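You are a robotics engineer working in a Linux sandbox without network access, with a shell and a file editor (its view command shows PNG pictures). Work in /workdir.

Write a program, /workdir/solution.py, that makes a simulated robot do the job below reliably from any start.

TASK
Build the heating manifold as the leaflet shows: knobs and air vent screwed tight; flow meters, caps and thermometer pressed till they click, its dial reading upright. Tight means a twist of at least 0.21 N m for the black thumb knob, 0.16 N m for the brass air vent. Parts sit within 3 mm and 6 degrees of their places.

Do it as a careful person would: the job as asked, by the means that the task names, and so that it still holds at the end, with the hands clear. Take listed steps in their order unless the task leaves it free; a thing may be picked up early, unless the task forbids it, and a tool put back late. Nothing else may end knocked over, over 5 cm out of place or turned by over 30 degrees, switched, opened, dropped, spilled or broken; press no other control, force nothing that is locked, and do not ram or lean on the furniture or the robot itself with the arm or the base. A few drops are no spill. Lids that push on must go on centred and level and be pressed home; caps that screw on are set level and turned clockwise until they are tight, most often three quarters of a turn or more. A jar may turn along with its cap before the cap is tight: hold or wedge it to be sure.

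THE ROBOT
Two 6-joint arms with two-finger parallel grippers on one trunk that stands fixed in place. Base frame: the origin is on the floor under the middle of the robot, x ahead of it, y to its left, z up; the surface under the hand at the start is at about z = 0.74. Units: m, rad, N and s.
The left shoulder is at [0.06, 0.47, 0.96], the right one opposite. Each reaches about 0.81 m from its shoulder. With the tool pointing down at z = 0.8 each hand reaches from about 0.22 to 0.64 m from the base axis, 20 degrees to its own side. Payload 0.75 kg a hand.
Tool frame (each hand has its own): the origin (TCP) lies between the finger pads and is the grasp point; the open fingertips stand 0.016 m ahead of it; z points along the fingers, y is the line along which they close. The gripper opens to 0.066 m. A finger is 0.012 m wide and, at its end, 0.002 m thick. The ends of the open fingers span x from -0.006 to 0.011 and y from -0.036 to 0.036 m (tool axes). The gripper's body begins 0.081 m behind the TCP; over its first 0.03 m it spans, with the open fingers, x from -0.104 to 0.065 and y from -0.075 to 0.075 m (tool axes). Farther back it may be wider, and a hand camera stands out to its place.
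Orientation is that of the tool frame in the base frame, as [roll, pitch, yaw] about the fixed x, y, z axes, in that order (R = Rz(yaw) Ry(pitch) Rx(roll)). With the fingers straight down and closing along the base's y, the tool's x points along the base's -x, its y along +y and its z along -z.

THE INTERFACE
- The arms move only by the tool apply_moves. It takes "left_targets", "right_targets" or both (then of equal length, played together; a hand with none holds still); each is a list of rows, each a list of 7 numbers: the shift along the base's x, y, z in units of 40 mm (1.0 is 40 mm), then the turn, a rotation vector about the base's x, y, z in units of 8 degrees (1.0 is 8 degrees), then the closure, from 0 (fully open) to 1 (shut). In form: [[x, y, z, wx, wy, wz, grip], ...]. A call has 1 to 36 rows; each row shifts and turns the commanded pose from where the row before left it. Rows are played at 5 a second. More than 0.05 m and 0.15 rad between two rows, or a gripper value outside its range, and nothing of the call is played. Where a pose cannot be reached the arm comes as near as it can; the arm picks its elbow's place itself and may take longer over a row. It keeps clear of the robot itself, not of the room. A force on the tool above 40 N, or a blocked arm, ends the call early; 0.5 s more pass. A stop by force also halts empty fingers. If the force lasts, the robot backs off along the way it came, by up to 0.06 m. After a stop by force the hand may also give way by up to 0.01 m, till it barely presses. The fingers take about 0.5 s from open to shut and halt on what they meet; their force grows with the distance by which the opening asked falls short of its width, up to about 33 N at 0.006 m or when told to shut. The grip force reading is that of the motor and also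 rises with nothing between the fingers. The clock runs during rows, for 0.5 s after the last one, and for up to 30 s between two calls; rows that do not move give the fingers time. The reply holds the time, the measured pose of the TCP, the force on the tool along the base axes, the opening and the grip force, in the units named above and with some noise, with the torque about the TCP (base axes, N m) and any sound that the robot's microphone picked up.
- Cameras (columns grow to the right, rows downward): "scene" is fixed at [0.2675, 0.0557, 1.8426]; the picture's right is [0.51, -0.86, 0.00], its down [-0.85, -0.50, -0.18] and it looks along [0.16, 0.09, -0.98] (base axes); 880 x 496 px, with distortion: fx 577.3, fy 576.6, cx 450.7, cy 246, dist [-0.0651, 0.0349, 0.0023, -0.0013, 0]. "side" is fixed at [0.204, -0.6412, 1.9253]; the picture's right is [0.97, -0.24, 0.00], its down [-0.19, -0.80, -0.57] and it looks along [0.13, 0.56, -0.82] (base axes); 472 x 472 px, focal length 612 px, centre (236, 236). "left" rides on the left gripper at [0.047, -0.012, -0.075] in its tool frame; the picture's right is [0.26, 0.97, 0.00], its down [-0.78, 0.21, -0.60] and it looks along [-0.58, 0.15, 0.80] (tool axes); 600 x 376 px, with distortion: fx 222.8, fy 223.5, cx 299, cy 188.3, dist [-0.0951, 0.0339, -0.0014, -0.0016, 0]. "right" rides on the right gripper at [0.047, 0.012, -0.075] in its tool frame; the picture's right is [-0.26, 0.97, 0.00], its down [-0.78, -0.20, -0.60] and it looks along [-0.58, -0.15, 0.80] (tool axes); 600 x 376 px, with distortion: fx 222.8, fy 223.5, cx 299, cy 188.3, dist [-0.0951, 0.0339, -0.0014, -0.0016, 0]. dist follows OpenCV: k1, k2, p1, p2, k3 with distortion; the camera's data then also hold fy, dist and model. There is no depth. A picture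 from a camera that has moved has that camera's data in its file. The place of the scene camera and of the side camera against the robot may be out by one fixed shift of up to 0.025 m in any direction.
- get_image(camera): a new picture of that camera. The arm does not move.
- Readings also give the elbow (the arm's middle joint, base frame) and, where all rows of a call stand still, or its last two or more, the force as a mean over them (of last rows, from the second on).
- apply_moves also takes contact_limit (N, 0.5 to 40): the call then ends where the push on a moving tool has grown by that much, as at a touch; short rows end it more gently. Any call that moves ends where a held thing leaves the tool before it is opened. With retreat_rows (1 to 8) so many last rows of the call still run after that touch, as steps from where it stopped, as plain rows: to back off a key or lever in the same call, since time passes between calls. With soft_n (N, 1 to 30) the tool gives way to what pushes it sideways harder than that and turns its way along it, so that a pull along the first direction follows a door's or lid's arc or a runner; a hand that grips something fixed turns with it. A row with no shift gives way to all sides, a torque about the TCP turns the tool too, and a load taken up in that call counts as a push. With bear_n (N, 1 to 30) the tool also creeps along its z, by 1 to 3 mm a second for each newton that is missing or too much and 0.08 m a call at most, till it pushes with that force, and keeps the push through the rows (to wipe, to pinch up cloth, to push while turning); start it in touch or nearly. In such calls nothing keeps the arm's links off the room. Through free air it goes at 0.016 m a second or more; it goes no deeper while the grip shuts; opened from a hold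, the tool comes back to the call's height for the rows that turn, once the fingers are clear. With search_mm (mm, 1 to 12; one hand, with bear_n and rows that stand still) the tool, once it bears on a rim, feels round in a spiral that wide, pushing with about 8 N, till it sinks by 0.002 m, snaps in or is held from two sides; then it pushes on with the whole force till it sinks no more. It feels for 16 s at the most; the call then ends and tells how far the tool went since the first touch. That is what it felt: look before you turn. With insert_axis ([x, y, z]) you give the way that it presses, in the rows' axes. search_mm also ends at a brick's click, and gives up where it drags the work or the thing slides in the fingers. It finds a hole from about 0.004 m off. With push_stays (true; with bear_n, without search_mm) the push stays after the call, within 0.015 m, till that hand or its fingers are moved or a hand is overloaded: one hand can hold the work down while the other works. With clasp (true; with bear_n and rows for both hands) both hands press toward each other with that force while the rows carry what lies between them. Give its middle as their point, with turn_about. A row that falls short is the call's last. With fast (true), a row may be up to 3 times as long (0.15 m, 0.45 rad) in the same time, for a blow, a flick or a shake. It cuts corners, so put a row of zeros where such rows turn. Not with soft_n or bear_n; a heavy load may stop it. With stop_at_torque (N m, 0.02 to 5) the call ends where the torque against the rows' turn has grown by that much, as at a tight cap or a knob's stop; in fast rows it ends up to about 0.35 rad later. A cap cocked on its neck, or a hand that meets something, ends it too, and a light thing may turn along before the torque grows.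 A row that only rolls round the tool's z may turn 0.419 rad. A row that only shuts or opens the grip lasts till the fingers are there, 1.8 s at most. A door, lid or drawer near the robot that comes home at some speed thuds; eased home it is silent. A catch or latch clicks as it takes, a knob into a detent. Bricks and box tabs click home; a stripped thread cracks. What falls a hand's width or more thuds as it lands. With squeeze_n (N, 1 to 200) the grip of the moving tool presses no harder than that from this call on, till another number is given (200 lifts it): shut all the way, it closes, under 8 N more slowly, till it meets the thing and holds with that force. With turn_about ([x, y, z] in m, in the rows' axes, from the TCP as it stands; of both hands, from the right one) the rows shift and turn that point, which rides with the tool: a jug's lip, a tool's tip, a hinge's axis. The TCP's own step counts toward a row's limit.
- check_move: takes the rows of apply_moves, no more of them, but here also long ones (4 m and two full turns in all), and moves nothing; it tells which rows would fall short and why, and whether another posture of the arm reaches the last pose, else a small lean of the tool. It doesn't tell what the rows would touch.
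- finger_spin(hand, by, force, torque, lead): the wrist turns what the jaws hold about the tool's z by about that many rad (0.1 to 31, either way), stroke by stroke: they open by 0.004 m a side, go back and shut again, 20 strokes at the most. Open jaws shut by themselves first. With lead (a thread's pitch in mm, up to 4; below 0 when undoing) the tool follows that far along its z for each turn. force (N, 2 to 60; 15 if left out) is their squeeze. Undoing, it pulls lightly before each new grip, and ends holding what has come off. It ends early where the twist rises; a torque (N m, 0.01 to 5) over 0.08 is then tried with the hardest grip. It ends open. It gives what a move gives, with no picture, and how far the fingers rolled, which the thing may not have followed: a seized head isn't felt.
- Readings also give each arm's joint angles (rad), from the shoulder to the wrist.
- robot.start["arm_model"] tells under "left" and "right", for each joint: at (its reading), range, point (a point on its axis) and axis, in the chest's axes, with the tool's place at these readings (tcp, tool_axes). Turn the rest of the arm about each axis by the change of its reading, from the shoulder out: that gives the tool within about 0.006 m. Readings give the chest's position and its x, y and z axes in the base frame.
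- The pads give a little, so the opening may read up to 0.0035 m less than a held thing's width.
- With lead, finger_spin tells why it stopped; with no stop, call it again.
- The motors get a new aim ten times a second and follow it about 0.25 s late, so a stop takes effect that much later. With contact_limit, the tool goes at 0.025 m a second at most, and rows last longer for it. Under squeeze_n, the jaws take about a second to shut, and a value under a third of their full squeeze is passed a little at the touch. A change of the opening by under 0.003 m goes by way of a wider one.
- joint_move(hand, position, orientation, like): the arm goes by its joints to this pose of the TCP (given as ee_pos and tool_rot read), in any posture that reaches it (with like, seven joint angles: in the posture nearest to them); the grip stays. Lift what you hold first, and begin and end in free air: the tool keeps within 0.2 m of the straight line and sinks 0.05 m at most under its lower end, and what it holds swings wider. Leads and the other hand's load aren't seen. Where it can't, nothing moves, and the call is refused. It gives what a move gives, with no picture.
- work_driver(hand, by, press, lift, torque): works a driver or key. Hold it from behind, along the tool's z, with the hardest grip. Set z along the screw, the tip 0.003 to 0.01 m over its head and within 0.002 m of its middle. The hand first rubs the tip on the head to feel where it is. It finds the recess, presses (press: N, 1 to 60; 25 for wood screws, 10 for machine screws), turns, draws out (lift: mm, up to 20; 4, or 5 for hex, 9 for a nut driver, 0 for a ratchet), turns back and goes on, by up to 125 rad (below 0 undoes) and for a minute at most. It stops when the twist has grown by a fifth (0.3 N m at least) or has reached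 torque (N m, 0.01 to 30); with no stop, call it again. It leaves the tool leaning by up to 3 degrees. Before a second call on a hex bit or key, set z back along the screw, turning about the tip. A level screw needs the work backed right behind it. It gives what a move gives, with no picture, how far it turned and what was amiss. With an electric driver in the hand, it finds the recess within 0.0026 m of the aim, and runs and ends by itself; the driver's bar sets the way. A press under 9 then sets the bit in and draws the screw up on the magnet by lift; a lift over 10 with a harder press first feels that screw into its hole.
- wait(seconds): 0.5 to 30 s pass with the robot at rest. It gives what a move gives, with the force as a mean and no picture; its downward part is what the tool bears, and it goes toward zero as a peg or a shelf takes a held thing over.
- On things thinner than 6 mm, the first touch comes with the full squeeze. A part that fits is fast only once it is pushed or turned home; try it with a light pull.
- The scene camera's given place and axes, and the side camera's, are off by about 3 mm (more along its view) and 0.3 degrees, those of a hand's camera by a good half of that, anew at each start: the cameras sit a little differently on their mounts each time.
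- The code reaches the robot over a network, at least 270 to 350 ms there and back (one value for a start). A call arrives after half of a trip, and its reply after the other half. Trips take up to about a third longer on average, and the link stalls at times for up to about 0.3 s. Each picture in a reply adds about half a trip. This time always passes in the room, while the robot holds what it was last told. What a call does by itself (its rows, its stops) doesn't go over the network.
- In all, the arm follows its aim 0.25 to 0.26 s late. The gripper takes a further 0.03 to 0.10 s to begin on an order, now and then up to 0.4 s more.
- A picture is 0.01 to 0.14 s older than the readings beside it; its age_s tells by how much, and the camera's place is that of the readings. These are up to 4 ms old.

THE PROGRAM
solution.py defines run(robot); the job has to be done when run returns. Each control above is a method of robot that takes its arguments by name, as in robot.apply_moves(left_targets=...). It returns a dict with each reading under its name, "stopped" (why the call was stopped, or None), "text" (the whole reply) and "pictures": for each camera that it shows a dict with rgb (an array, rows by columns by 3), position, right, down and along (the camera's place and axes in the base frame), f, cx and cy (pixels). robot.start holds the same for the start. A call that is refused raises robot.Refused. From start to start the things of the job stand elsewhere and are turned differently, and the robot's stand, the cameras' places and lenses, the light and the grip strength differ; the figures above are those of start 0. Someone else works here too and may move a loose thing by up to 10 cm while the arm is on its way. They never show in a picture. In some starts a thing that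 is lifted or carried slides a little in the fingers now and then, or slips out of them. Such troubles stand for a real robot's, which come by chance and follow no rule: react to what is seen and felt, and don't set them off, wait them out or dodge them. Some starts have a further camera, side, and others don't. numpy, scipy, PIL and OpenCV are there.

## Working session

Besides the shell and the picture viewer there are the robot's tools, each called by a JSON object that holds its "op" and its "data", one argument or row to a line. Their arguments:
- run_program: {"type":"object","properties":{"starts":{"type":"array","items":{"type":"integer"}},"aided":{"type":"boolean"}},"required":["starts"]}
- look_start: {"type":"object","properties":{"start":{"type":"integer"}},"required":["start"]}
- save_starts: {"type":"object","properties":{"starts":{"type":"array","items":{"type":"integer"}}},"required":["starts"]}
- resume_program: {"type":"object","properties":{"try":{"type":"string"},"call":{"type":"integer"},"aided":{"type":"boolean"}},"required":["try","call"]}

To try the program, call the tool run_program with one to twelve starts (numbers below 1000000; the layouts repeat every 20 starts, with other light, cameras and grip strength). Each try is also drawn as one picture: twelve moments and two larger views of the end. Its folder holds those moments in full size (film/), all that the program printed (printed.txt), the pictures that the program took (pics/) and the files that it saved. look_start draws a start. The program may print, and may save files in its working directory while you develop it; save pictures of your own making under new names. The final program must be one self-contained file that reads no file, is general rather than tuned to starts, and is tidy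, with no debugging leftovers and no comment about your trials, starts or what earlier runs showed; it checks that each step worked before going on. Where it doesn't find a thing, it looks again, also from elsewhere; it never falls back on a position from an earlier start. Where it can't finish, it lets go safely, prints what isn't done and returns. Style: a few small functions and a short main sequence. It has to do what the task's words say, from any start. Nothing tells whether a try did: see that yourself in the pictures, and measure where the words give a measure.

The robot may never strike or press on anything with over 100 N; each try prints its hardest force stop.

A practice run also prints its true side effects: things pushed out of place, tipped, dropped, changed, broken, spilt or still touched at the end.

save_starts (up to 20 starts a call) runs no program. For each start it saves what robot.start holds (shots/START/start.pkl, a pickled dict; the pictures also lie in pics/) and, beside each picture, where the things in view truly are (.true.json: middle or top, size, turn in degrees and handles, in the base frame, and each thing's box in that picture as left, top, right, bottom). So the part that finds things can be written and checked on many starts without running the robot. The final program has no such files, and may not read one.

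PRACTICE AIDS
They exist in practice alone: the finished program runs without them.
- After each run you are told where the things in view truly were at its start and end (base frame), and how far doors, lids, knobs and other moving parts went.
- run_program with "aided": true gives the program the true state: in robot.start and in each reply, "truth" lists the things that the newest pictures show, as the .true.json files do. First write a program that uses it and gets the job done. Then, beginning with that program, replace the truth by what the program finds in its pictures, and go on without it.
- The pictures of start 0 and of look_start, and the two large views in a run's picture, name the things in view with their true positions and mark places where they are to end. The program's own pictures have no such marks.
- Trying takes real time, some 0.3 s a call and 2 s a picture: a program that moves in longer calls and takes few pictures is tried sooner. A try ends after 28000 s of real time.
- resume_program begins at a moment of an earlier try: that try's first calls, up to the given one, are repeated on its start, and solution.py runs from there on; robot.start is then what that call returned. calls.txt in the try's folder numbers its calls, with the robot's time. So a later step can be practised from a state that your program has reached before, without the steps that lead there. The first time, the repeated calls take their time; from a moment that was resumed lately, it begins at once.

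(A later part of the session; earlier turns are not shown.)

```bash
cd /workdir && cat src/e_world.py src/f_plan.py
```

```text
# ---------------------------------------------------------------- finding things

# For each kind: the ways it may rest, each as its lean in degrees and the height at which it shows best.
RESTS = {
    "plate": [(0, 14)], "rack": [(0, 18.5)], "supply bar": [(0, 31)], "return bar": [(0, 31)],
    "bridge": [(0, 15.5)], "knob": [(0, 15)], "vent": [(0, 42), (90, 15)],
    "flow meter": [(0, 48), (0, 24), (95, 12), (55, 25)], "insert": [(0, 18), (76, 12)], "cap": [(0, 25), (90, 15)],
    "thermometer": [(0, 33.6), (61, 18)],
}
BASES, BARS = ("plate", "rack"), ("supply bar", "return bar")
ROUND = ("knob", "vent", "flow meter", "insert", "cap", "thermometer")


def stencils(canvas, reach):
    """For each colour of a painted model, weights that count it inside the model and against it around."""
    inside = (canvas != NOTHING).astype(np.uint8)
    ring = cv2.dilate(inside, None, iterations=reach) - cv2.dilate(inside, None)
    areas = np.bincount(canvas.ravel(), minlength=NOTHING)[:NOTHING]
    for colour in np.flatnonzero(areas):
        share = np.sqrt(areas[colour]) / np.sqrt(areas).sum()
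        yield colour, np.float32(share * ((canvas == colour) / areas[colour] - 0.7 * ring / max(ring.sum(), 1)))


def on_grid(points):
    return (points[..., 1::-1] - GRID[0, 0, ::-1]) / CELL


def dial_turn(view, place):
    """The turn of a thermometer's frame that lays its x axis through the top of the dial.

    Six figures stand round the dial, 60 degrees apart; the needle, at room temperature, tells them apart.
    """
    angles, radii = np.meshgrid(np.arange(360) * DEG, np.arange(4, 12.5, 0.5))
    points = np.dstack([radii * np.cos(angles), radii * np.sin(angles), np.full(radii.shape, 33.6)]) * MM
    logs = cv2.remap(view.logs, np.float32(view.project(apply(place, points))), None, cv2.INTER_LINEAR)
    ink, redness = -logs[4:, :, 0].mean(0), (logs[..., 0] - logs[..., 1]).mean(0)
    tops = np.angle(ink @ np.exp(6j * angles[0])) / 6 + np.arange(6) * 60 * DEG
    needle = np.exp(25 * (np.cos(angles[0] - tops[:, None] - 81 * DEG) - 1))
    return pose(turn=(0, 0, tops[(needle @ redness).argmax()]))


class Thing:
    """Something on the bench: its pose, how surely it was seen there, and what it is mounted on, if it is."""

    def __init__(self, kind, place):
        self.kind, self.place, self.model = kind, place, MODELS[kind]
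        self.score, self.base = 0.0, None

    @property
    def middle(self):
        return apply(self.place, self.model.middle)

    @property
    def upright(self):
        return self.place[2, 2] > np.cos(12 * DEG)

    @property
    def heights(self):
        """How high it reaches over each cell of the grid."""
        canvas = np.zeros(GRID.shape[:2], np.float32)
        for _, corners in self.model.posed(self.place):
            fill(canvas, on_grid(corners), corners[:, 2].max() - BENCH)
        return canvas

    def doubt(self, across):
        """Covariance of its pose: small in height and lean if it stands on the bench."""
        lifted = self.upright and self.place[2, 3] > BENCH + 3 * MM
        height, lean = (6, 2) if lifted else (0.3, 0.3) if self.upright else (across / 1.5, 2.3 * across)
        return wobble(self.place, self.model.middle, across, height, lean, 0 if self.kind in ROUND else 0.7 * across)

    def clashes(self, other):
        def inside(a, b):
            return (b.model.depths(apply(inverse(b.place) @ a.place, a.model.core)) < 0).any()
        return np.linalg.norm(self.middle - other.middle) < 0.3 and (inside(self, other) or inside(other, self))

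    def colours_in(self, view, place):
        """How well the picture's colours agree with the model's."""
        canvas = self.model.paint(view.logs.shape[:2], view.project, place)
        agreement = sum((stencil * view.materials[..., colour]).sum() for colour, stencil in stencils(canvas, 5))
        if self.kind in BARS:
            spots = np.array([[(x, end * y, BAR_HEIGHT) for x in range(-10, 11, 2) for end in (1, -1)] for y in (104, 111)])
            logs = cv2.remap(view.logs, np.float32(view.project(apply(place, spots * MM))), None, cv2.INTER_LINEAR)
            redness = np.mean((logs[0] - logs[1]) @ (1, 0, -1))
            agreement += 0.3 * np.tanh(5 * redness) * (1 if self.kind == "supply bar" else -1)
        return agreement

    def examine(self, views, doubt):
        """Fits the model in the views that show it best; each one narrows down the pose for the next."""
        core = apply(self.place, self.model.core[::7])
        worth = np.array([view.sharpness(core).mean() * view.sees(core).mean() ** 2 for view in views])
        noise, marks = spread(1.5, 1.5, 0.4, 0.3), []
        for index in np.argsort(-worth)[:4]:
            if worth[index] < 0.12 * worth.max() + 1e-3 or marks and max(marks)[0] < 0.2 + 0.08 * len(marks):
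                break
            fit = Fit(views[index], self.model, self.place, doubt + noise)
            marks.append((fit.score, self.colours_in(views[index], fit.place), np.sqrt(worth[index])))
            if fit.score > 0.35:
                self.place = nudged(self.place, doubt @ np.linalg.solve(doubt + noise, difference(fit.place, self.place)))
                weight = fit.information @ np.linalg.inv(np.eye(6) + noise @ fit.information)
                doubt = doubt @ np.linalg.inv(np.eye(6) + weight @ doubt)
        if marks:
            marks = np.array(marks)
            self.edges, self.colours = np.average(marks[:, :2], 0, marks[:, 2])
            self.score = self.edges * (0.5 + 0.7 * self.colours)
        if self.kind == "thermometer" and self.score > 0.3:
            view = views[worth.argmax()]
            self.place = self.place @ dial_turn(view, Fit(view, self.model, self.place, noise).place)
        return self


def resting(model, lean, yaw):
    """The pose of a model that rests on the plane z = 0 with its middle over the origin."""
    place = pose(turn=(0, 0, yaw)) @ pose(turn=(0, lean * DEG, 0))
    place[:3, 3] = -np.r_[apply(place, model.middle)[:2], apply(place, model.corners)[:, 2].min()]
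    return place


def layer(views, height):
    """The colours that show at this height over the bench, as a mean over the views."""
    points, total, weights = level(height), 0, 1e-4
    coarse = points[2::5, 2::5]
    for view in views:
        weight = view.sharpness(coarse.reshape(-1, 3)).reshape(coarse.shape[:2]).astype(np.float32)
        weight = cv2.resize(cv2.erode(weight, None), points.shape[1::-1])[..., None]
        total = total + weight * cv2.remap(view.materials, view.project(points).astype(np.float32), None, cv2.INTER_LINEAR)
        weights = weights + weight
    return total / weights


def surroundings(view, plate):
    """The cells of large pale things that are not of the job, and how high the leaflets and the wall stand."""
    grey = layer([view], 0)[..., GREY]
    pale = cv2.morphologyEx(np.uint8((grey > 0.62) & (plate.heights == 0)), cv2.MORPH_CLOSE, None, iterations=4)
    foreign = cv2.dilate(cv2.erode(pale, None, iterations=20), None, iterations=22) > 0
    leaflets = np.logical_and.accumulate(foreign[::-1])[::-1]
    wall = np.logical_or.accumulate((np.median(grey, axis=0) > 0.2) & (GRID[0, :, 1] > 0.55))
    return foreign | wall, np.float32(2 * CELL * np.cumsum(leaflets, axis=0) + wall)


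def proposals(views, kind, lean, height, foreign):
    """Things of this kind that may rest on the bench, the likeliest first."""
    model, colours = MODELS[kind], cv2.split(layer(views, height))
    size = np.ptp(model.corners, axis=0).max()
    count, half = 1 if kind in ROUND and lean in (0, 180) else int(12 + 240 * size), int(0.6 * size / CELL) + 6
    places = [resting(model, lean, yaw) for yaw in np.arange(count) * 2 * np.pi / count]
    best, which = np.zeros(GRID.shape[:2], np.float32), np.zeros(GRID.shape[:2], int)
    for index, place in enumerate(places):
        canvas = model.paint((2 * half + 1,) * 2, lambda points: points[:, 1::-1] / CELL + half, place,
                             height * MM if count == 1 else np.inf)
        score = sum(cv2.filter2D(colours[colour], -1, stencil) for colour, stencil in stencils(canvas, 4))
        which[score > best], best = index, np.maximum(best, score)
    peaks = np.argwhere((best > 0.12) & (best == cv2.dilate(best, None, iterations=4)))
    for i, j in peaks[np.argsort(-(best * (1 - 0.6 * foreign))[tuple(peaks.T)])]:
        thing = Thing(kind, pose((*GRID[i, j], BENCH)) @ places[which[i, j]])
        thing.like = best[i, j]
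        yield thing


def candidates(views, kind, count, known, foreign):
    """The likeliest things of this kind beside the known ones, each examined."""
    floor = np.max([thing.heights for thing in known if thing.kind in BASES] + [0 * GRID[..., 0]], axis=0)
    for lean, height in RESTS[kind]:
        free = (thing for thing in proposals(views, kind, lean, height, foreign)
                if not any(thing.clashes(other) for other in known if other.kind not in BASES))
        for thing in itertools.islice(free, count + (8 if kind in ROUND and not lean else 3)):
            under = floor[thing.heights > 0]
            lift = np.percentile(under, 50 if kind in ROUND else 90)
            thing.place = raised(thing.place, 0.6 * lift)
            thing.lean = lean
            yield thing.examine(views, thing.doubt(3.5))


def find(views, wanted, known, foreign, hints=()):
    """As many of the wanted kinds as the views show, beside the known things; hints tell where else to look."""
    found = []
    for stage in (BASES, BARS, ("bridge",), ROUND):
        for thing in known + found:
            foreign = foreign | (thing.kind != "rack") & (thing.heights > 0)
        seen = [thing for kind in stage if kind in wanted
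                for thing in candidates(views, kind, wanted.count(kind), known + found, foreign)]
        seen += [thing.examine(views, thing.doubt(2.5)) for thing in hints if thing.kind in stage]
        LOG.extend(seen)
        for thing in sorted(seen, key=lambda thing: -thing.score):
            missing = wanted.count(thing.kind) - sum(other.kind == thing.kind for other in found)
            if thing.score > 0.3 and missing and not any(thing.clashes(other) for other in found if other.kind not in BASES):
                found.append(thing)
    return found
LOG=[]


# ---------------------------------------------------------------- planning

# The leaflet's steps: the part, what it goes on and where (mm), how far above that place it first
# meets its mate, and how far above it comes to rest before it is pressed or screwed home.
Step = collections.namedtuple("Step", "kind base seat mouth rest")
STEPS = [Step("supply bar", "plate", (SLOT, 0, SADDLE_TOP), 12, -2), Step("return bar", "plate", (-SLOT, 0, SADDLE_TOP), 12, -2),
         *(Step("bridge", "plate", (0, y, 47), 22, -1) for y in (SADDLE, -SADDLE)),
         *(Step("knob", "plate", (0, y, 62), 14, 4) for y in (SADDLE, -SADDLE)),
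         Step("vent", "supply bar", (0, PORTS[4], 32), 12, 3),
         *(Step("flow meter", "supply bar", (0, y, 31), 13, 1) for y in PORTS[3::-1]),
         *(Step("insert", "return bar", (0, y, 31), 13, 3) for y in PORTS[3::-1]),
         *(Step("cap", "return bar", (0, y, 30.5), 30, 1) for y in PORTS[3::-1]),
         Step("thermometer", "return bar", (0, PORTS[4], 31), 13, 1)]
TORQUES = {"knob": 0.28, "vent": 0.22}
CLICKING = ("flow meter", "cap", "thermometer")

# The ways to hold each part: where the pads go (mm), the opening there, and the fingers' headings
# and tilts (degrees). The steep tilts serve parts that lie on their sides.
PAD = np.array([3.5, 0, 8]) * MM
ANY, UPRIGHT, STEEP = range(0, 360, 12), (-10, 0, 10, 20, 28, 35, 42), (-56, -50, -44, 44, 50, 56, 62)
HOLDS = {
    "supply bar": [((-7.5, 0, 17), 45, (-90, 90), (-10, 0, 8, 15, 22))],
    "return bar": [((-7.5, 0, 17), 45, (-90, 90), (-10, 0, 8, 15, 22))],
    "bridge": [((0, 0, 13.5), 20, (0,), UPRIGHT[:-1])],
    "knob": [((0, 0, 15), 29, (0,), UPRIGHT)],
    "vent": [((0, 0, 48), 29, (0,), UPRIGHT), ((0, 0, 44), 29, (0,), STEEP)],
    "flow meter": [((0, 0, 29), 19, (0,), UPRIGHT), ((0, 0, 46), 15, (0,), UPRIGHT + STEEP)],
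    "insert": [((0, 0, 25), 18, (0,), UPRIGHT), ((0, 0, 18), 18, (0,), STEEP)],
    "cap": [((0, 0, 28), 28, (0,), UPRIGHT), ((0, 0, 25), 28, (0,), STEEP)],
    "thermometer": [((0, 0, 29), 35, ANY, UPRIGHT)],
}
JOINT_LIMITS = np.array([(-1.5, -1.6, 0.58, -2.2, 0.35, -2.85), (1.7, 1.17, 2.9, 2.2, 2.05, 2.85)])
MARGINS, CROWDING = (0, 1, 2, 5), np.array([np.inf, 4, 1.2, 0.3, 0])
GAP = 10

Move = collections.namedtuple("Move", "cost thing arm grip width place")


def grasp(point, heading, tilt, back=0):
    """The tool's pose with the pads at a point (mm), or so far back from it, tilted towards the heading."""
    tool = np.eye(4)
    tool[:3, :3] = about(2, heading * DEG) @ about(1, np.pi - tilt * DEG)
    tool[:3, 3] = np.array(point) * MM - tool[:3, :3] @ (PAD + (0, 0, back * MM))
    return tool


def turns(angles):
    return np.array([pose(turn=(0, 0, angle * DEG)) for angle in angles])


def symmetries(kind):
    return turns((0, 180) if kind == "bridge" else ANY if kind in ROUND and kind != "thermometer" else (0,))


@functools.lru_cache(None)
def grips(kind):
    """Tool poses in the part's frame, one row for each hold and one column for each symmetry, and each row's opening."""
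    rows = [(symmetries(kind) @ grasp(point, heading, tilt, 4.5 * (tilt in STEEP)), width)
            for point, width, headings, tilts in HOLDS[kind] for heading in headings for tilt in tilts]
    return tuple(np.array(column) for column in zip(*rows))


@functools.lru_cache(None)
def hand_points(width, opening):
    """Points on the hand as it shuts from the opening to the width; its body is taken a little large."""
    def sheet(half_width, *profile):
        line = np.vstack([np.linspace(a, b, int(np.hypot(*np.subtract(a, b)) / 12) + 2) for a, b in zip(profile, profile[1:])])
        return [(x, y, z) for x, z in line for y in np.linspace(-half_width, half_width, half_width // 7 + 2)]

    body = (sheet(31, (69, -113), (69, -64), (30, -64)) + sheet(79, (36, -125), (36, -77), (-36, -77), (-36, -125))
            + sheet(36, (-36, -77), (-110, -77), (-110, -164)) + sheet(40, (44, -125), (44, -235)))
    fingers = Model(finger_model(opening, True).solids, 9)
    tips = finger_model(width).corners
    return np.float32(np.vstack([np.array(body) * MM, fingers.points, np.unique(fingers.corners, axis=0), tips[tips[:, 2] > -5 * MM]]))


class Ground:
    """How high things stand over each cell, widened by each of the margins."""

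    def __init__(self, heights):
        self.heights = heights
        discs = [cv2.getStructuringElement(cv2.MORPH_ELLIPSE, (2 * cells + 1,) * 2) for cells in MARGINS]
        self.widened = np.dstack([cv2.dilate(heights, disc) for disc in discs]) + np.float32(BENCH + 2 * MM)

    def crowding(self, poses, points):
        """For each pose, the cost of how near the points that ride with it come to things."""
        points = apply_each(np.float32(poses), np.float32(points))
        column, row = np.moveaxis(np.clip(on_grid(points) + 0.5, 0, np.array(GRID.shape[1::-1]) - 1).astype(int), -1, 0)
        return CROWDING[(points[..., 2:] > self.widened[row, column]).all(1).sum(1)]


def strain(arm, tools):
    """How awkward each pose is for the arm: infinite where it cannot take it."""
    joints = arm.joints_for(tools)
    cost = 1.5 * ramp(-joints[..., 2], -1.1, -0.58) + 0.5 * joints[..., 3] ** 2 + 0.06 * joints[..., 5] ** 2
    cost += 3 * (1 + tools[..., 2, 2]) + 40 * tools[..., 2, 1] ** 2
    return np.where(((joints > JOINT_LIMITS[0]) & (joints < JOINT_LIMITS[1])).all(-1), cost, np.inf)


def effort(arm, tools, width, ground, gap=GAP):
    """The cost of bringing the hand straight down to each pose and shutting it there."""
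    above = tools.copy()
    above[:, 2, 3] += 0.05
    cost = (strain(arm, tools) + strain(arm, above)) / 2
    possible = np.isfinite(cost)
    cost[possible] += ground.crowding(tools[possible], hand_points(width, width + gap))
    return cost


class Router:
    """Finds how to move a part to its goal: at once, or by way of a free spot on the bench."""

    def __init__(self, bench, thing, goal, ignoring=()):
        self.bench, self.thing, self.goal = bench, thing, goal
        self.ground = bench.ground([thing, *ignoring], Thing(thing.kind, goal))

    def efforts(self, place):
        """The cost of each grip at this place: by arm, hold and symmetry."""
        tools, widths = grips(self.thing.kind)
        costs = np.zeros((len(self.bench.arms),) + tools.shape[:2])
        for (index, arm), width in itertools.product(enumerate(self.bench.arms), set(widths)):
            some = place @ tools[widths == width]
            costs[index, widths == width] = effort(arm, some.reshape(-1, 4, 4), width, self.ground).reshape(some.shape[:2])
        return costs

    def spots(self):
        """Upright poses on roomy parts of the bench, each with the cost of what would be left to do from there."""
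        home = apply(self.bench.plate.place, (-0.16, 0, 0))[:2]
        room = cv2.distanceTransform(np.uint8((self.ground.heights == 0) & ~self.bench.foreign), cv2.DIST_L2, 5) * CELL
        merit = 60 * np.minimum(room, 0.06) - 3 * np.linalg.norm(GRID - home, axis=-1)
        merit[(GRID[..., 0] < home[0] - 0.04) | (room < 0.03) | (np.linalg.norm(GRID - self.thing.middle[:2], axis=-1) < 0.04)] = -9
        last, yaws = self.efforts(self.goal).min(2), range(0, 360, 30 if len(symmetries(self.thing.kind)) < 3 else 360)
        for _ in range(8):
            cell = np.unravel_index(merit.argmax(), merit.shape)
            places = pose((*GRID[cell], BENCH)) @ turns(yaws)
            for place in places[self.ground.crowding(places, self.thing.model.points[::3] * (1, 1, 0) + (0, 0, 0.003)) < 1]:
                yield place, 5.5 - merit[cell] + min((self.efforts(place).min(2) + last).min(), 12)
            merit[np.linalg.norm(GRID - GRID[cell], axis=-1) < 0.07] = -9

    def best(self, arrival, direct):
        """The cheapest destination, given a function that tells the costs of the ways to arrive at one."""
        routes = [(arrival(self.goal), self.goal)] if direct else []
        if not routes or routes[0][0].min() > 6.5:
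            routes += [(arrival(place) + rest, place) for place, rest in self.spots()]
        costs, place = min(routes, key=lambda route: route[0].min(), default=(np.array([np.inf]), None))
        return costs.min(), np.unravel_index(costs.argmin(), costs.shape), place

    def move(self, direct=True):
        """The next move of the part from where it rests."""
        first = self.efforts(self.thing.place)
        if np.isinf(first.min()):
            return Move(np.inf, self.thing, None, None, None, None)
        cost, way, place = self.best(lambda place: first.min(2) + self.efforts(place).min(2), direct)
        tools, widths = grips(self.thing.kind)
        way = way if np.isfinite(cost) else (0, 0)
        return Move(cost, self.thing, self.bench.arms[way[0]], tools[way[1], first[way].argmin()], widths[way[1]], place)

    def drop_off(self, arm, held, width, direct):
        """Where to take the part as it sits in the hand, and how turned."""
        choices = symmetries(self.thing.kind)
        cost, way, place = self.best(lambda place: effort(arm, place @ choices @ inverse(held), width, self.ground), direct)
        if np.isinf(cost):
            raise Trouble(f"nowhere to put the {self.thing.kind}")
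        return place, choices[way]


def shut_in(bench, index):
    """The loose parts that no hand could take any more once this step is done."""
    step, later = STEPS[index], [step.kind for step in STEPS[index + 1:]]
    for thing in bench.loose:
        if thing.kind in later and np.linalg.norm(thing.middle - bench.goal(step)[:3, 3]) < 0.25:
            router = Router(bench, thing, bench.goal(step), bench.loose)
            now = router.efforts(thing.place).min()
            router.ground = Ground(np.maximum(router.ground.heights, Thing(step.kind, router.goal).heights))
            if router.efforts(thing.place).min() > max(now + 1, 4.5):
                yield thing


def next_move(bench, index):
    """What to move next for this step: its own part, or one that is in the way or would be shut in."""
    step = STEPS[index]
    goal = raised(bench.goal(step), max(step.rest, 0) * MM)

    def aside(thing):
        its_step = next(later for later in STEPS[index:] if later.kind == thing.kind)
        return Router(bench, thing, bench.goal(its_step)).move(direct=False)

    endangered = list(shut_in(bench, index))
    own = [thing for thing in bench.loose if thing.kind == step.kind]
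    if not own:
        raise Trouble(f"no {step.kind} in sight")
    own = [thing for thing in own if thing in endangered] or own
    move = min((Router(bench, thing, goal).move() for thing in own), key=lambda move: move.cost)
    others = [thing for thing in bench.loose if thing is not move.thing]
    ways = [Thing(step.kind, raised(place, height * MM)) for place in (move.thing.place, goal) for height in range(0, 60, 12)]
    obstacles = [thing for thing in others if thing in endangered or any(thing.clashes(way) for way in ways)]
    if move.cost > 7.5:
        near = [thing for thing in others if min(np.linalg.norm(thing.middle - way.middle) for way in ways) < 0.2]
        obstacles += [thing for thing in near if Router(bench, move.thing, goal, [thing]).move().cost < move.cost - 3]
        obstacles += near * (np.isinf(move.cost) and not obstacles)
    clearing = min(map(aside, obstacles), key=lambda move: move.cost, default=move)
    move = clearing if np.isfinite(clearing.cost) else move
    if np.isinf(move.cost):
        raise Trouble(f"no way to take the {step.kind}")
    return move, goal


def best_stroke(bench, thing):
    """The arm, the fingers' tilt and the range of headings that turn this screw the farthest at one stroke."""
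    (point, width, _, tilts), options = HOLDS[thing.kind][0], []
    ground, headings = bench.ground([thing]), np.arange(-200, 201, 10)
    for arm, tilt in itertools.product(bench.arms, tilts[1:]):
        tools = np.array([grasp(thing.place[:3, 3] / MM + point, heading, tilt) for heading in headings])
        costs = effort(arm, tools, width, ground, 14)
        for first, last in itertools.combinations(range(len(headings)), 2):
            if 3 <= last - first <= 18:
                options.append((costs[first:last + 1].max() + 30 / (last - first), arm, tilt, headings[last], headings[first]))
    cost, *stroke = min(options, key=lambda option: option[0])
    if np.isinf(cost):
        raise Trouble(f"no room to turn the {thing.kind}")
    return stroke
```

```bash
cd /workdir && cat src/g_skills.py src/h_main.py; cat spy.py core.py dev2.py sv.py
```

```text
# ---------------------------------------------------------------- the bench and the way over it

# Where each hand looks from to see the whole bench: x, y (mm), heading, tilt. The first two show the plate.
TOURS = {
    "right": [(380, -50, 50, 15), (440, -90, 85, 15), (570, -150, 0, 20), (450, -350, 90, 20), (410, -250, 120, -10),
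              (250, -250, 90, -10), (210, -100, 0, -10)],
    "left": [(380, 220, -40, 15), (470, 230, -90, 20), (530, 100, -30, 20), (530, 350, 30, -10), (490, 400, 60, -10),
             (530, 400, 30, 5), (290, 350, -30, -10), (250, 350, 0, 5), (210, 250, 0, 5)],
}
TOUR_HEIGHT, PLATFORM_EDGE, PLATFORM_HEIGHT = 910, 0.183, 0.095
OPEN_AIR = Ground(np.full(GRID.shape[:2], 0.125, np.float32))


def within_reach(arm, tool):
    while arm.joints_for(tool)[2] < 0.5:
        tool = nudged(tool, np.r_[0.005 * unit(arm.shoulder - apply(tool, (0, 0, -WRIST_TO_TOOL))), 0, 0, 0])
    return tool


def travel(arm, goal, ground, load=()):
    """Rises, swings over at the lowest height that clears everything, and comes down on the goal."""
    start, routes = arm.tool, []
    points = np.vstack([hand_points(20, round(arm.opening)), hand_points(20, round(arm.gap)), *load])
    for rise in np.arange(0.025, 0.2, 0.02):
        up, over = (within_reach(arm, raised(tool, max(goal[2, 3] + rise - tool[2, 3], 0))) for tool in (start, goal))
        middle = swing(arm.joints_for(up), arm.joints_for(over))
        sagged = pose((0, 0, -0.02)) @ arm.tool_at(middle)
        routes.append((min(ground.crowding(sagged, points).max(), 9), up, middle, over))
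    _, up, middle, over = min(routes[::-1 if routes[-1][0] == 9 else 1], key=lambda route: route[0])
    arm.follow(np.r_[arm.joints_for(straight(start, up)), middle[:1], middle, middle[-1:], arm.joints_for(straight(over, goal))])


def park(arm):
    """Takes the arm out of the other's way and out of the scene camera's sight."""
    goal = grasp((10, -arm.side * 230, 1000), arm.side * 101, 0)
    if np.linalg.norm(arm.tool[:3, 3] - goal[:3, 3]) > 0.08:
        travel(arm, goal, OPEN_AIR)


class Bench:
    """What stands where, in the frame of the scene camera."""

    def __init__(self, robot):
        self.robot, self.arms = robot, [Arm(robot, name) for name in TOURS]
        self.plate, self.fixed, self.loose, self.camera_lift = None, [], [], 0.0

    def thing(self, kind):
        return next((thing for thing in self.fixed if thing.kind == kind), None)

    def goal(self, step):
        base = self.thing(step.base)
        place = base.place if base else self.goal(next(other for other in STEPS if other.kind == step.base))
        return place @ pose(np.array(step.seat) * MM)

    def ground(self, without=(), covered_by=None):
        """The heights of all things but these; what a part will cover once it is in place does not count."""
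        heights = np.max([self.scenery] + [thing.heights for thing in self.fixed + self.loose if thing not in without], axis=0)
        if covered_by:
            heights = np.where(covered_by.heights > 0, np.minimum(heights, covered_by.place[2, 3] - BENCH), heights)
        return Ground(np.float32(heights))

    def assembly(self, base):
        """One model of the base and all that is mounted on it."""
        parts = [thing for thing in self.fixed if thing is base or thing.base is base]
        return Model([(colour, *(apply(inverse(base.place) @ thing.place, ring * MM) / MM for ring in rings))
                      for thing in parts for colour, *rings in thing.model.solids], 3)

    def in_view(self, view, base=None, *but):
        """The view, aware of the mounted things that may hide something."""
        view.occluders += [(thing.model, thing.place) for thing in self.fixed
                           if thing.base and thing.base is not base and thing not in (base, *but)]
        return view

    def overview(self):
        """A picture from above with both arms out of the way. The first one also places the plate."""
        for arm in self.arms:
            park(arm)
        picture = self.robot.get_image(camera="scene")["pictures"]["scene"]
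        if not self.plate:
            view, model = View(picture, camera_of(picture)), MODELS["plate"]
            guesses = itertools.islice(proposals([view], "plate", *RESTS["plate"][0], False), 6)
            fit = max((Fit(view, model, guess.place @ turn, spread(5, 12, 0.3, 2)) for guess in guesses for turn in turns((0, 180))),
                      key=lambda fit: fit.score - 0.1 * (fit.place[0, 0] < 0), default=None)
            if not fit or fit.score < 0.35:
                raise Trouble("no base plate in sight")
            self.camera_lift = BENCH - fit.place[2, 3]
            self.plate = Thing("plate", pose((*fit.place[:2, 3], BENCH), (0, 0, yaw_of(fit.place))))
            self.fixed.append(self.plate)
            self.foreign, self.scenery = surroundings(View(picture, raised(view.camera, self.camera_lift)), self.plate)
        return View(picture, raised(camera_of(picture), self.camera_lift))

    def tour(self, arm):
        """Pictures of the whole bench from one hand; those that show the plate calibrate the arm."""
        shots, model, place = [], self.assembly(self.plate), self.plate.place
        arm.gap = FULL_OPENING
        for x, y, heading, tilt in TOURS[arm.name]:
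            travel(arm, grasp((x, y, TOUR_HEIGHT), heading, tilt), OPEN_AIR)
            picture = arm.look().picture
            arm.find_fingers(picture)
            shots.append((picture, arm.joints))
            fit = Fit(self.in_view(arm.view(*shots[-1]), self.plate), model, place, arm.vagueness(arm.joints, place[:3, 3]))
            if fit.score > 0.4 and fit.share > 0.25:
                arm.learn(arm.joints, place, fit)
        park(arm)
        return [arm.view(*shot) for shot in shots]

    def survey(self, index):
        """Finds the parts of this step and of the later ones."""
        views = [self.overview()] + [view for arm in self.arms for view in self.tour(arm)]
        self.scenery[GRID[:, 0, 0] < PLATFORM_EDGE + self.arms[0].errors[12]] = PLATFORM_HEIGHT
        wanted = [step.kind for step in STEPS[index:]] + ["rack"] * (not self.thing("rack"))
        found = find([self.in_view(view) for view in views], wanted, self.fixed, self.foreign, self.loose)
        self.fixed += [thing for thing in found if thing.kind == "rack"]
        self.loose = [thing for thing in found if thing.kind != "rack"]


# ---------------------------------------------------------------- looking closely

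def sight(bench, arm, thing, place, across):
    """Where the hand's camera sees a loose part that should be near this place."""
    view = bench.in_view(arm.look())
    doubt = Thing(thing.kind, place).doubt(across / 2) + spread(across, across / 2, 0.3, 0.3 * (thing.kind not in ROUND))
    shifts = (0, 0.042, -0.042) if thing.kind in BARS else (0,)
    fits = [Fit(view, thing.model, place @ pose((0, shift, 0)), doubt) for shift in shifts]
    if fits[0].score < max(0.3, *(fit.score - 0.02 for fit in fits)):
        raise Trouble(f"the {thing.kind} is not where it was")
    return fits[0].place


def in_hand(arm, view, thing, held):
    """How the part sits in the hand: its pose in the tool's frame."""
    axes = np.kron(np.eye(2), arm.tool[:3, :3])
    carry = lever(arm.tool[:3, :3] @ (held[:3, 3] - PAD)) @ axes
    doubt = carry @ np.diag(np.square([2 * MM, 0.7 * MM, 2 * MM, 2 * DEG, 4 * DEG, 2 * DEG])) @ carry.T
    fit = max((Fit(view, thing.model, arm.tool @ held, doubt * scale) for scale in (1, 9)), key=lambda fit: fit.score - 2 * fit.prior[4, 4])
    if fit.score < 0.25:
        raise Trouble(f"the {thing.kind} does not sit well in the hand")
    return inverse(arm.tool) @ fit.place @ (dial_turn(view, fit.place) if thing.kind == "thermometer" else np.eye(4))


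def site_in(view, bench, arm, step):
    """Where this view shows the place of the step's part, or None if it does not show it well."""
    base = bench.thing(step.base)
    doubt = arm.vagueness(arm.joints, base.place[:3, 3]) + spread(1.2, 1.8, 0.3, 0.2)
    fit = Fit(bench.in_view(view, base), bench.assembly(base), base.place, doubt)
    miss = difference(fit.place, base.place)
    if fit.score > 0.3 and miss @ np.linalg.solve(doubt, miss) < 25:
        return fit.place @ pose(np.array(step.seat) * MM)


def check_seat(bench, arm, thing, step, turn):
    """Makes sure that the part sits in its place, and counts it as mounted."""
    view, goal = arm.look(), bench.goal(step)
    view.occluders.append((thing.model, goal))
    seen = site_in(view, bench, arm, step)
    seen = (goal if seen is None else seen) @ turn
    across, lean, yaw = (0.7, 2, 0) if thing.kind in ROUND else (2, 1, 1.5)
    fit = Fit(bench.in_view(arm.view(view.picture, arm.joints)), thing.model, raised(seen, 2 * MM), spread(across, 4, lean, yaw))
    miss = difference(fit.place, seen)
    if fit.score < 0.3 or miss[2] > 3.5 * MM or np.hypot(*miss[:2]) > 4 * MM or np.linalg.norm(miss[3:]) > 7 * DEG:
        raise Trouble(f"the {thing.kind} does not sit in its place")
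    thing.place, thing.base = nudged(goal, miss * (1, 1, 0, 0, 0, 1) * (thing.kind not in ROUND)), bench.thing(step.base)
    bench.loose.remove(thing)
    bench.fixed.append(thing)


# ---------------------------------------------------------------- handling

GIVE = np.array([4, 4.5, 4, 4, 4, 4]) * 1e-3


def roomy_gap(ground, tool, width):
    """How wide the fingers may open at this pose."""
    wide = min(width + 24, FULL_OPENING)
    return wide if ground.crowding(tool[None], hand_points(width, wide))[0] < 1 else width + GAP


def approach(bench, arm, thing, grip, gap):
    """Brings the open fingers round the part; returns the part's pose as this hand sees it."""
    for other in bench.arms:
        if other is not arm:
            park(other)
    arm.gap = gap
    travel(arm, raised(thing.place @ grip, 0.055), bench.ground())
    place = sight(bench, arm, thing, thing.place, 4)
    for height in (0.038, 0.012):
        arm.creep(raised(place @ grip, height), PAD)
    place = sight(bench, arm, thing, place, 1.5)
    arm.settle(place @ grip, PAD, across=0.9)
    return place


def shut(arm, kind, width):
    arm.set_fingers(0, squeeze_n=12 if kind == "bridge" else 200)
    if abs(arm.opening - width) > 4.5:
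        raise Trouble(f"the fingers missed the {kind}")


def pick(bench, move):
    """Lifts the part; returns its pose in the tool's frame."""
    arm, thing = move.arm, move.thing
    place = approach(bench, arm, thing, move.grip, roomy_gap(bench.ground([thing]), thing.place @ move.grip, move.width))
    shut(arm, thing.kind, move.width)
    held, arm.payload = inverse(arm.tool) @ place, 6.0 * (thing.kind in BARS)
    arm.slide(raised(arm.tool, 0.05), 0.012, still=2)
    if abs(arm.opening - move.width) > 4.5:
        raise Trouble(f"the {thing.kind} slipped")
    return in_hand(arm, arm.look(), thing, held)


def let_go(arm, gap):
    """Opens the fingers and draws them up and away."""
    arm.set_fingers(gap, squeeze_n=200)
    arm.payload = 0.0
    arm.slide(within_reach(arm, raised(arm.tool, 0.045)), 0.012)


def carry(arm, thing, held, place, ground):
    travel(arm, place @ inverse(held), ground, [apply(held, thing.model.points[::5])])


def lower(arm, held, place, height):
    """Lowers the part to so many millimetres above the place; tells how high above it the part then is."""
    arm.creep(raised(place, height * MM) @ inverse(held), held[:3, 3], 0.005, still=2)
    return difference(arm.tool @ held, place)[2] / MM


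def set_down(bench, arm, thing, held, place, width):
    """Stands the part on the bench."""
    ground = bench.ground([thing])
    carry(arm, thing, held, raised(place, 0.035), ground)
    held = in_hand(arm, arm.look(), thing, held)
    arm.settle(raised(place, 0.012) @ inverse(held), held[:3, 3], across=2)
    for height in range(4, -16, -3):
        lag = lower(arm, held, place, height) - height
        if lag > 2.4:
            arm.slide(raised(arm.tool, lag * MM))
            break
    thing.place = pose((*(arm.tool @ held)[:2, 3], BENCH), (0, 0, yaw_of(place)))
    let_go(arm, roomy_gap(ground, arm.tool, width))
    seen = sight(bench, arm, thing, thing.place, 2.5)
    thing.place = pose((*seen[:2, 3], BENCH), (0, 0, yaw_of(seen)))


def offer(bench, arm, thing, step, held, turn):
    """Brings the part just over its mate, by pictures that show both; returns its hold and its place."""
    place = bench.goal(step) @ turn
    for height in (22, 13):
        lower(arm, held, place, step.mouth + height)
        view = arm.look()
        held = in_hand(arm, view, thing, held)
        view.occluders.append((thing.model, arm.tool @ held))
        seen = site_in(view, bench, arm, step)
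        place = place if seen is None else seen @ turn
    return held, place


def insert(bench, arm, thing, step, held, turn):
    """Lowers the part onto its mate; where it does not go in, looks again and tries a little to the side."""
    carry(arm, thing, held, raised(bench.goal(step) @ turn, (step.mouth + 40) * MM), bench.ground([thing]))
    for shift in [(0, 0), (0, 0), (0, 2), (0, -2), (2, 0), (-2, 0)]:
        held, place = offer(bench, arm, thing, step, held, turn)
        place = nudged(place, np.r_[shift, 0, 0, 0, 0] * MM)
        arm.settle(raised(place, (step.mouth + 7) * MM) @ inverse(held), held[:3, 3])
        lower(arm, held, place, step.mouth + 2)
        if lower(arm, held, place, step.mouth - 7) < step.mouth - 2.5:
            lower(arm, held, place, step.rest)
            return
        arm.slide(within_reach(arm, raised(arm.tool, 0.05)), 0.012)
    raise Trouble(f"the {thing.kind} does not go in")


def press(arm):
    """Presses down harder and harder till it clicks. Each joint is led by what it gives, so the hand keeps its line."""
    rest, axes, points = arm.chain(arm.joints)
    lead, start, last = -GIVE * np.cross(axes, rest[:3, 3] - points)[:, 2], arm.joints, rest
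    for force in (8, 14, 20, 26):
        if not arm.clicked:
            aim = arm.chain(start + lead * force)[0]
            arm.play_rows([difference(aim, last) / 3] * 3 + [np.zeros(6)] * 2)
            last = aim
    arm.play_rows([difference(rest, last) / 3] * 3)


def swivel(arm, tilt, heading, rise=0.0, **options):
    """Turns the hand about the upright through its pads; tells whether the torque stopped it."""
    start, pads = np.degrees(np.arctan2(-arm.tool[0, 1], arm.tool[1, 1])), apply(arm.tool, PAD)
    start += 360 * round((arm.heading - start) / 360)
    shares = eased(int(abs(heading - start) / 8) + 1)
    tools = [grasp((pads + (0, 0, rise * share)) / MM, start + (heading - start) * share, tilt) for share in shares]
    stopped = arm.follow(arm.joints_for(tools), **options)
    arm.heading = start + (yaw_of(arm.tool @ inverse(tools[0])) / DEG if stopped else heading - start)
    return stopped


def screw(bench, thing):
    """Turns the part clockwise, stroke by stroke, till two strokes running meet the torque; returns the arm."""
    arm, tilt, first, last = best_stroke(bench, thing)
    (point, width, *_), stops = HOLDS[thing.kind][0], 0
    thing.place, grip = pose(thing.place[:3, 3]), grasp(point, first, tilt)
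    place, arm.heading = approach(bench, arm, thing, grip, width + 14), first
    for _ in range(int(3600 / (first - last)) + 3):
        shut(arm, thing.kind, width)
        stopped = swivel(arm, tilt, last, still=2, stop_at_torque=TORQUES[thing.kind])
        stops = stops + 1 if stopped and (not stops or first - arm.heading < 25) else 0
        if stops == 2:
            swivel(arm, tilt, arm.heading - 10, still=2)
            let_go(arm, width + 14)
            return arm
        arm.set_fingers(width + 14)
        swivel(arm, tilt, first, (place @ grip)[2, 3] + 3 * MM - arm.tool[2, 3])
        fit = Fit(bench.in_view(arm.look()), thing.model, place, spread(1.5, 1, 0.3, 0))
        if fit.score < 0.3:
            raise Trouble(f"the {thing.kind} is off its thread")
        place = pose(fit.place[:3, 3])
        arm.settle(place @ grip, PAD, across=1.5, upward=3.5, tries=3)
    raise Trouble(f"the {thing.kind} does not get tight")


# ---------------------------------------------------------------- the job

def mount(bench, arm, thing, step, held, turn, width):
    """Puts the held part in its place, makes it fast and checks it."""
    arm.clicked = False
    insert(bench, arm, thing, step, held, turn)
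    if thing.kind in CLICKING:
        press(arm)
    thing.place = raised(bench.goal(step), max(step.rest, 0) * MM) @ turn
    let_go(arm, roomy_gap(bench.ground([thing], thing), arm.tool, width))
    if thing.kind in CLICKING and not arm.clicked:
        raise Trouble(f"the {thing.kind} did not click")
    if thing.kind in TORQUES:
        arm = screw(bench, thing)
    check_seat(bench, arm, thing, step, turn)


def make_move(bench, index):
    """Moves one part for this step; tells whether the step is then done."""
    move, goal = next_move(bench, index)
    held = pick(bench, move)
    router = Router(bench, move.thing, goal)
    place, turn = router.drop_off(move.arm, held, move.width, direct=move.place is goal) if move.place is goal else (move.place, None)
    if place is goal:
        mount(bench, move.arm, move.thing, STEPS[index], held, turn, move.width)
    else:
        set_down(bench, move.arm, move.thing, held, place @ turn, move.width)
    return place is goal


import pickle,time,os
class Spy:
    def __init__(s,robot): s._r=robot;s.start=robot.start;s.Refused=robot.Refused;s.log=[('start',{},robot.start)];s.n=0;s.verbose=True
    def __getattr__(s,name):
        f=getattr(s._r,name)
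        def call(**kw):
            r=f(**kw);s.n+=1;s.log.append((name,kw,r))
            if name!='get_image':
                extra=[l for l in r['text'].split('\n') if not l.startswith(('left_','right_','clock','chest','left joints','right joints')) and 'so far' not in l]
                if extra or r['stopped']: print('      [%d t=%.0f] %s'%(s.n,r['clock'],name),r['stopped'],'|',' | '.join(extra))
            return r
        return call
    def save(s): pickle.dump(s.log,open('log.pkl','wb'))
def mm(T): 
    z=T[:3,2];return '(%.1f %.1f %.1f | lean %.1f %.1f yaw %.1f)'%(*(T[:3,3]*1000),z[0]/DEG,z[1]/DEG,yaw_of(T)/DEG)
def st(d): return '[%.1f %.1f %.1f | %.1f %.1f %.1f]'%(*(d[:3]*1000),*(d[3:]/DEG))
SHOT=[0]
def shot(tag,view,items=(),scale=1.5):
    im=cv2.resize((255*(view.picture['rgb']/255.)**0.8).astype(np.uint8),None,fx=scale,fy=scale,interpolation=cv2.INTER_CUBIC)
    for m,T in items:
        o=Outline(view,m,T,1500)
        for p,r in zip(o.pixels,o.rim):
            q=((p+0.5)*scale-0.5).round().astype(int); im[q[1]:q[1]+1,q[0]:q[0]+2]=(0,255,0) if r else (255,0,255)
    SHOT[0]+=1;cv2.putText(im,'%d %s'%(SHOT[0],tag),(5,18),0,0.55,(0,255,0),1)
    cv2.imwrite('s%03d.jpg'%SHOT[0],im[...,::-1],[1,92])
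import glob
exec(''.join(open(f).read() for f in sorted(glob.glob('/workdir/src/[a-g]_*.py'))))
from dev import camR,save,start,truth,Rot,pickle
def campose(p,R=None,T=None):
    M=np.eye(4);M[:3,:3]=camR(p) if R is None else R;M[:3,3]=p['position'] if T is None else T;return M
def draw(view,items,scale=2,crop=None,gamma=0.8,dot=2):
    im=cv2.resize((255*(view.picture['rgb']/255.)**gamma).astype(np.uint8),None,fx=scale,fy=scale,interpolation=cv2.INTER_CUBIC)
    for k,(m,T) in enumerate(items):
        o=Outline(view,m,T,3000)
        for p,r in zip(o.pixels,o.rim):
            q=((p+0.5)*scale-0.5).round().astype(int); im[q[1]:q[1]+dot,q[0]:q[0]+dot]=(0,255,0) if r else (255,0,255)
    if crop is not None: im=im[max(0,int(crop[1]*scale)):int(crop[3]*scale),max(0,int(crop[0]*scale)):int(crop[2]*scale)]
    return np.ascontiguousarray(im[...,::-1])
def shape_fit(make,par,obs,free=None,rounds=(2,2,1.5,1.2,1,0.8,0.8,0.7),sig=1.0):
    """obs: list of [view,place,prior,guess]; joint fit of shape parameters and poses"""
    par=dict(par);keys=free or list(par);p0=dict(par)
    for reach in rounds:
        m=make(par);D=[]
        for k in keys:
            m2=make({**par,k:par[k]+1e-3}); D.append((m2.points-m.points)/1e-3 if m2.points.shape==m.points.shape else 0*m.points)
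        D=np.stack(D,-1);n=len(keys);H=np.eye(n)/sig**2*0.1;g=-0.1*np.array([par[k]-p0[k] for k in keys])/sig**2;back=[]
        for ob in obs:
            v,T,pr,G=ob;o=Outline(v,m,T,800)
            if len(o.index)<12: back.append(None);continue
            off,w=o.offsets(v,reach);A=np.einsum('ni,nij->nj',o.normals,o.motion);B=np.einsum('nj,njk->nk',A[:,:3]@T[:3,:3],D[o.index]);w=w*min(1,o.stride/8)/0.25
            S=np.linalg.inv(pr+1e-14*np.eye(6));Haa=(A.T*w)@A+S;Hab=(A.T*w)@B;ga=(A.T*w)@off-S@difference(T,G);K=np.linalg.inv(Haa)
            H+=(B.T*w)@B-Hab.T@K@Hab;g+=(B.T*w)@off-Hab.T@K@ga;back.append((K,Hab,ga))
        dx=np.linalg.solve(H,g)
        for k,d in zip(keys,dx): par[k]+=d
        for ob,b in zip(obs,back):
            if b: ob[1]=nudged(ob[1],b[0]@(b[2]-b[1]@dx))
    sd=np.sqrt(np.diag(np.linalg.inv(H)))
    print(', '.join('%s=%.2f(%.2f)'%(k,par[k],s) for k,s in zip(keys,sd)))
    return par
CAM={'left':(( 0.047,-0.012,-0.075)),'right':(0.047,0.012,-0.075)}
def toolpose(r,h):
    M=np.eye(4);M[:3,:3]=Rot.from_euler('xyz',r[h+'_tool_rot']).as_matrix();M[:3,3]=r[h+'_ee_pos'];return M
def group_fit(make,par,groups,free=None,rounds=(3,2,2,1.5,1.2,1,0.8,0.8),sig=1.0):
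    """groups: [[(view,arg),...],place,prior,guess]"""
    par=dict(par);keys=free or list(par);p0=dict(par)
    for reach in rounds:
        cache={};n=len(keys);H=np.eye(n)/sig**2*0.1;g=-0.1*np.array([par[k]-p0[k] for k in keys])/sig**2;back=[]
        for ob in groups:
            vs,T,pr,G=ob;S=np.linalg.inv(pr+1e-14*np.eye(6));Haa=S.copy();Hab=np.zeros((6,n));ga=-S@difference(T,G)
            for v,arg in vs:
                if arg not in cache:
                    m=make(par,arg);D=[]
                    for k in keys:
                        m2=make({**par,k:par[k]+1e-3},arg); D.append((m2.points-m.points)/1e-3 if m2.points.shape==m.points.shape else 0*m.points)
                    cache[arg]=m,np.stack(D,-1)
                m,D=cache[arg];o=Outline(v,m,T,800)
                if len(o.index)<12: continue
                off,w=o.offsets(v,reach);A=np.einsum('ni,nij->nj',o.normals,o.motion);B=np.einsum('nj,njk->nk',A[:,:3]@T[:3,:3],D[o.index]);w=w*min(1,o.stride/8)/0.25
                Haa+=(A.T*w)@A;Hab+=(A.T*w)@B;ga+=(A.T*w)@off;H+=(B.T*w)@B;g+=(B.T*w)@off
            K=np.linalg.inv(Haa);H-=Hab.T@K@Hab;g-=Hab.T@K@ga;back.append((K,Hab,ga))
        dx=np.linalg.solve(H,g)
        for k,d in zip(keys,dx): par[k]+=d
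        for ob,b in zip(groups,back): ob[1]=nudged(ob[1],b[0]@(b[2]-b[1]@dx))
    sd=np.sqrt(np.diag(np.linalg.inv(H)))
    print(', '.join('%s=%.2f(%.2f)'%(k,par[k],s) for k,s in zip(keys,sd)))
    return par
MOUNT={h:np.array([[s*0.256,-0.7758,-0.5767,0.0473],[0.9667,s*0.2054,s*0.1527,-s*0.0124],[0,-0.5966,0.8025,-0.0755],[0,0,0,1]]) for h,s in(('left',1),('right',-1))}
exec(open('/workdir/core.py').read())
import sv,time,os
class Fake:
    def __init__(s,st): s.start=st
def rough_plate(s):
    return None
def tour_views(s,verbose=False):
    f=f'/workdir/v/views{s}.pkl'
    st,L=sv.load(s);p=L[0][1]['pictures']['scene'];V=View(p,camera_of(p));best=None
    for xy in((.477,.05),(.527,.10)):
        ft=Fit(V,PLATE,pose((*xy,.74)),spread(14,14,.3,1))
        if best is None or ft.score>best.score: best=ft
    PL=pose((*best.place[:2,3],.74),(0,0,yaw_of(best.place)));V.camera=raised(V.camera,.74-best.place[2,3])
    if verbose: print(s,'plate',best.score,best.place[:3,3])
    out=[V]
    for h in HANDS:
        a=Arm(Fake(st),h);keep=[]
        for c,r in L:
            if c!=h: continue
            a.picture=r['pictures'][h];a.joints=a.unchain(camera_of(a.picture)@inverse(a.mount));a.find_fingers(a.picture);keep.append((a.picture,a.joints))
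        for k in (2,4,3,5,1,0):
            if k>=len(keep): continue
            a.picture,a.joints=keep[k]
            ft=Fit(a.view(a.picture,a.joints),PLATE,PL,a.vagueness(a.joints,PL[:3,3]))
            if verbose: print('  ',h,k,'%.2f %.2f'%(ft.score,ft.share),(difference(ft.place,PL)/[MM,MM,MM,DEG,DEG,DEG]).round(1))
            if ft.score>.4 and ft.share>.3: a.learn(a.joints,PL,ft)
        for a.picture,a.joints in keep:
            v=a.view(a.picture,a.joints);v.doubt=a.vagueness(a.joints,apply(a.tool,(0,0,.15)));out.append(v)
    return out,PL,L[0][1]['truth']
KIND={'red-banded supply bar':'supply bar','blue-banded return bar':'return bar','clamp bridge':'bridge','brass valve insert':'insert','black thumb knob':'knob','flow meter':'flow meter','blue valve cap':'cap'}
def true_things(tr):
    out=[]
    for t in tr:
        k=KIND.get(t['name'])
        if not k: continue
        c=np.array(t['centre']);y=0
        if 'bar' in k: y=(t['yaw']+90)*DEG;c[:2]+=.0075*np.array([np.cos(y),np.sin(y)])
        if k=='bridge': y=(t['yaw']-90)*DEG
        out.append((k,pose((*c[:2],t['foot_top_z'][0]),(0,0,y)),t['tilt'],c))
    return out
def _paint(canvas,project,model,place):
    solids=[(colour,apply(place,np.vstack(rings)*MM)) for colour,*rings in model.solids]
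    for colour,corners in sorted(solids,key=lambda s:s[1][:,2].max()):
        cv2.fillConvexPoly(canvas,cv2.convexHull((project(corners)*16).astype(np.int32)),colour,shift=4)
import pickle,glob
RUNS=[101,102,103,105,107,110,111,112,113,116]
def load(s):
    log=pickle.load(open(f'/workdir/runs/020_start{s}/log.pkl','rb'))
    return log[0][2],[(kw['camera'],r) for n,kw,r in log if n=='get_image']
```

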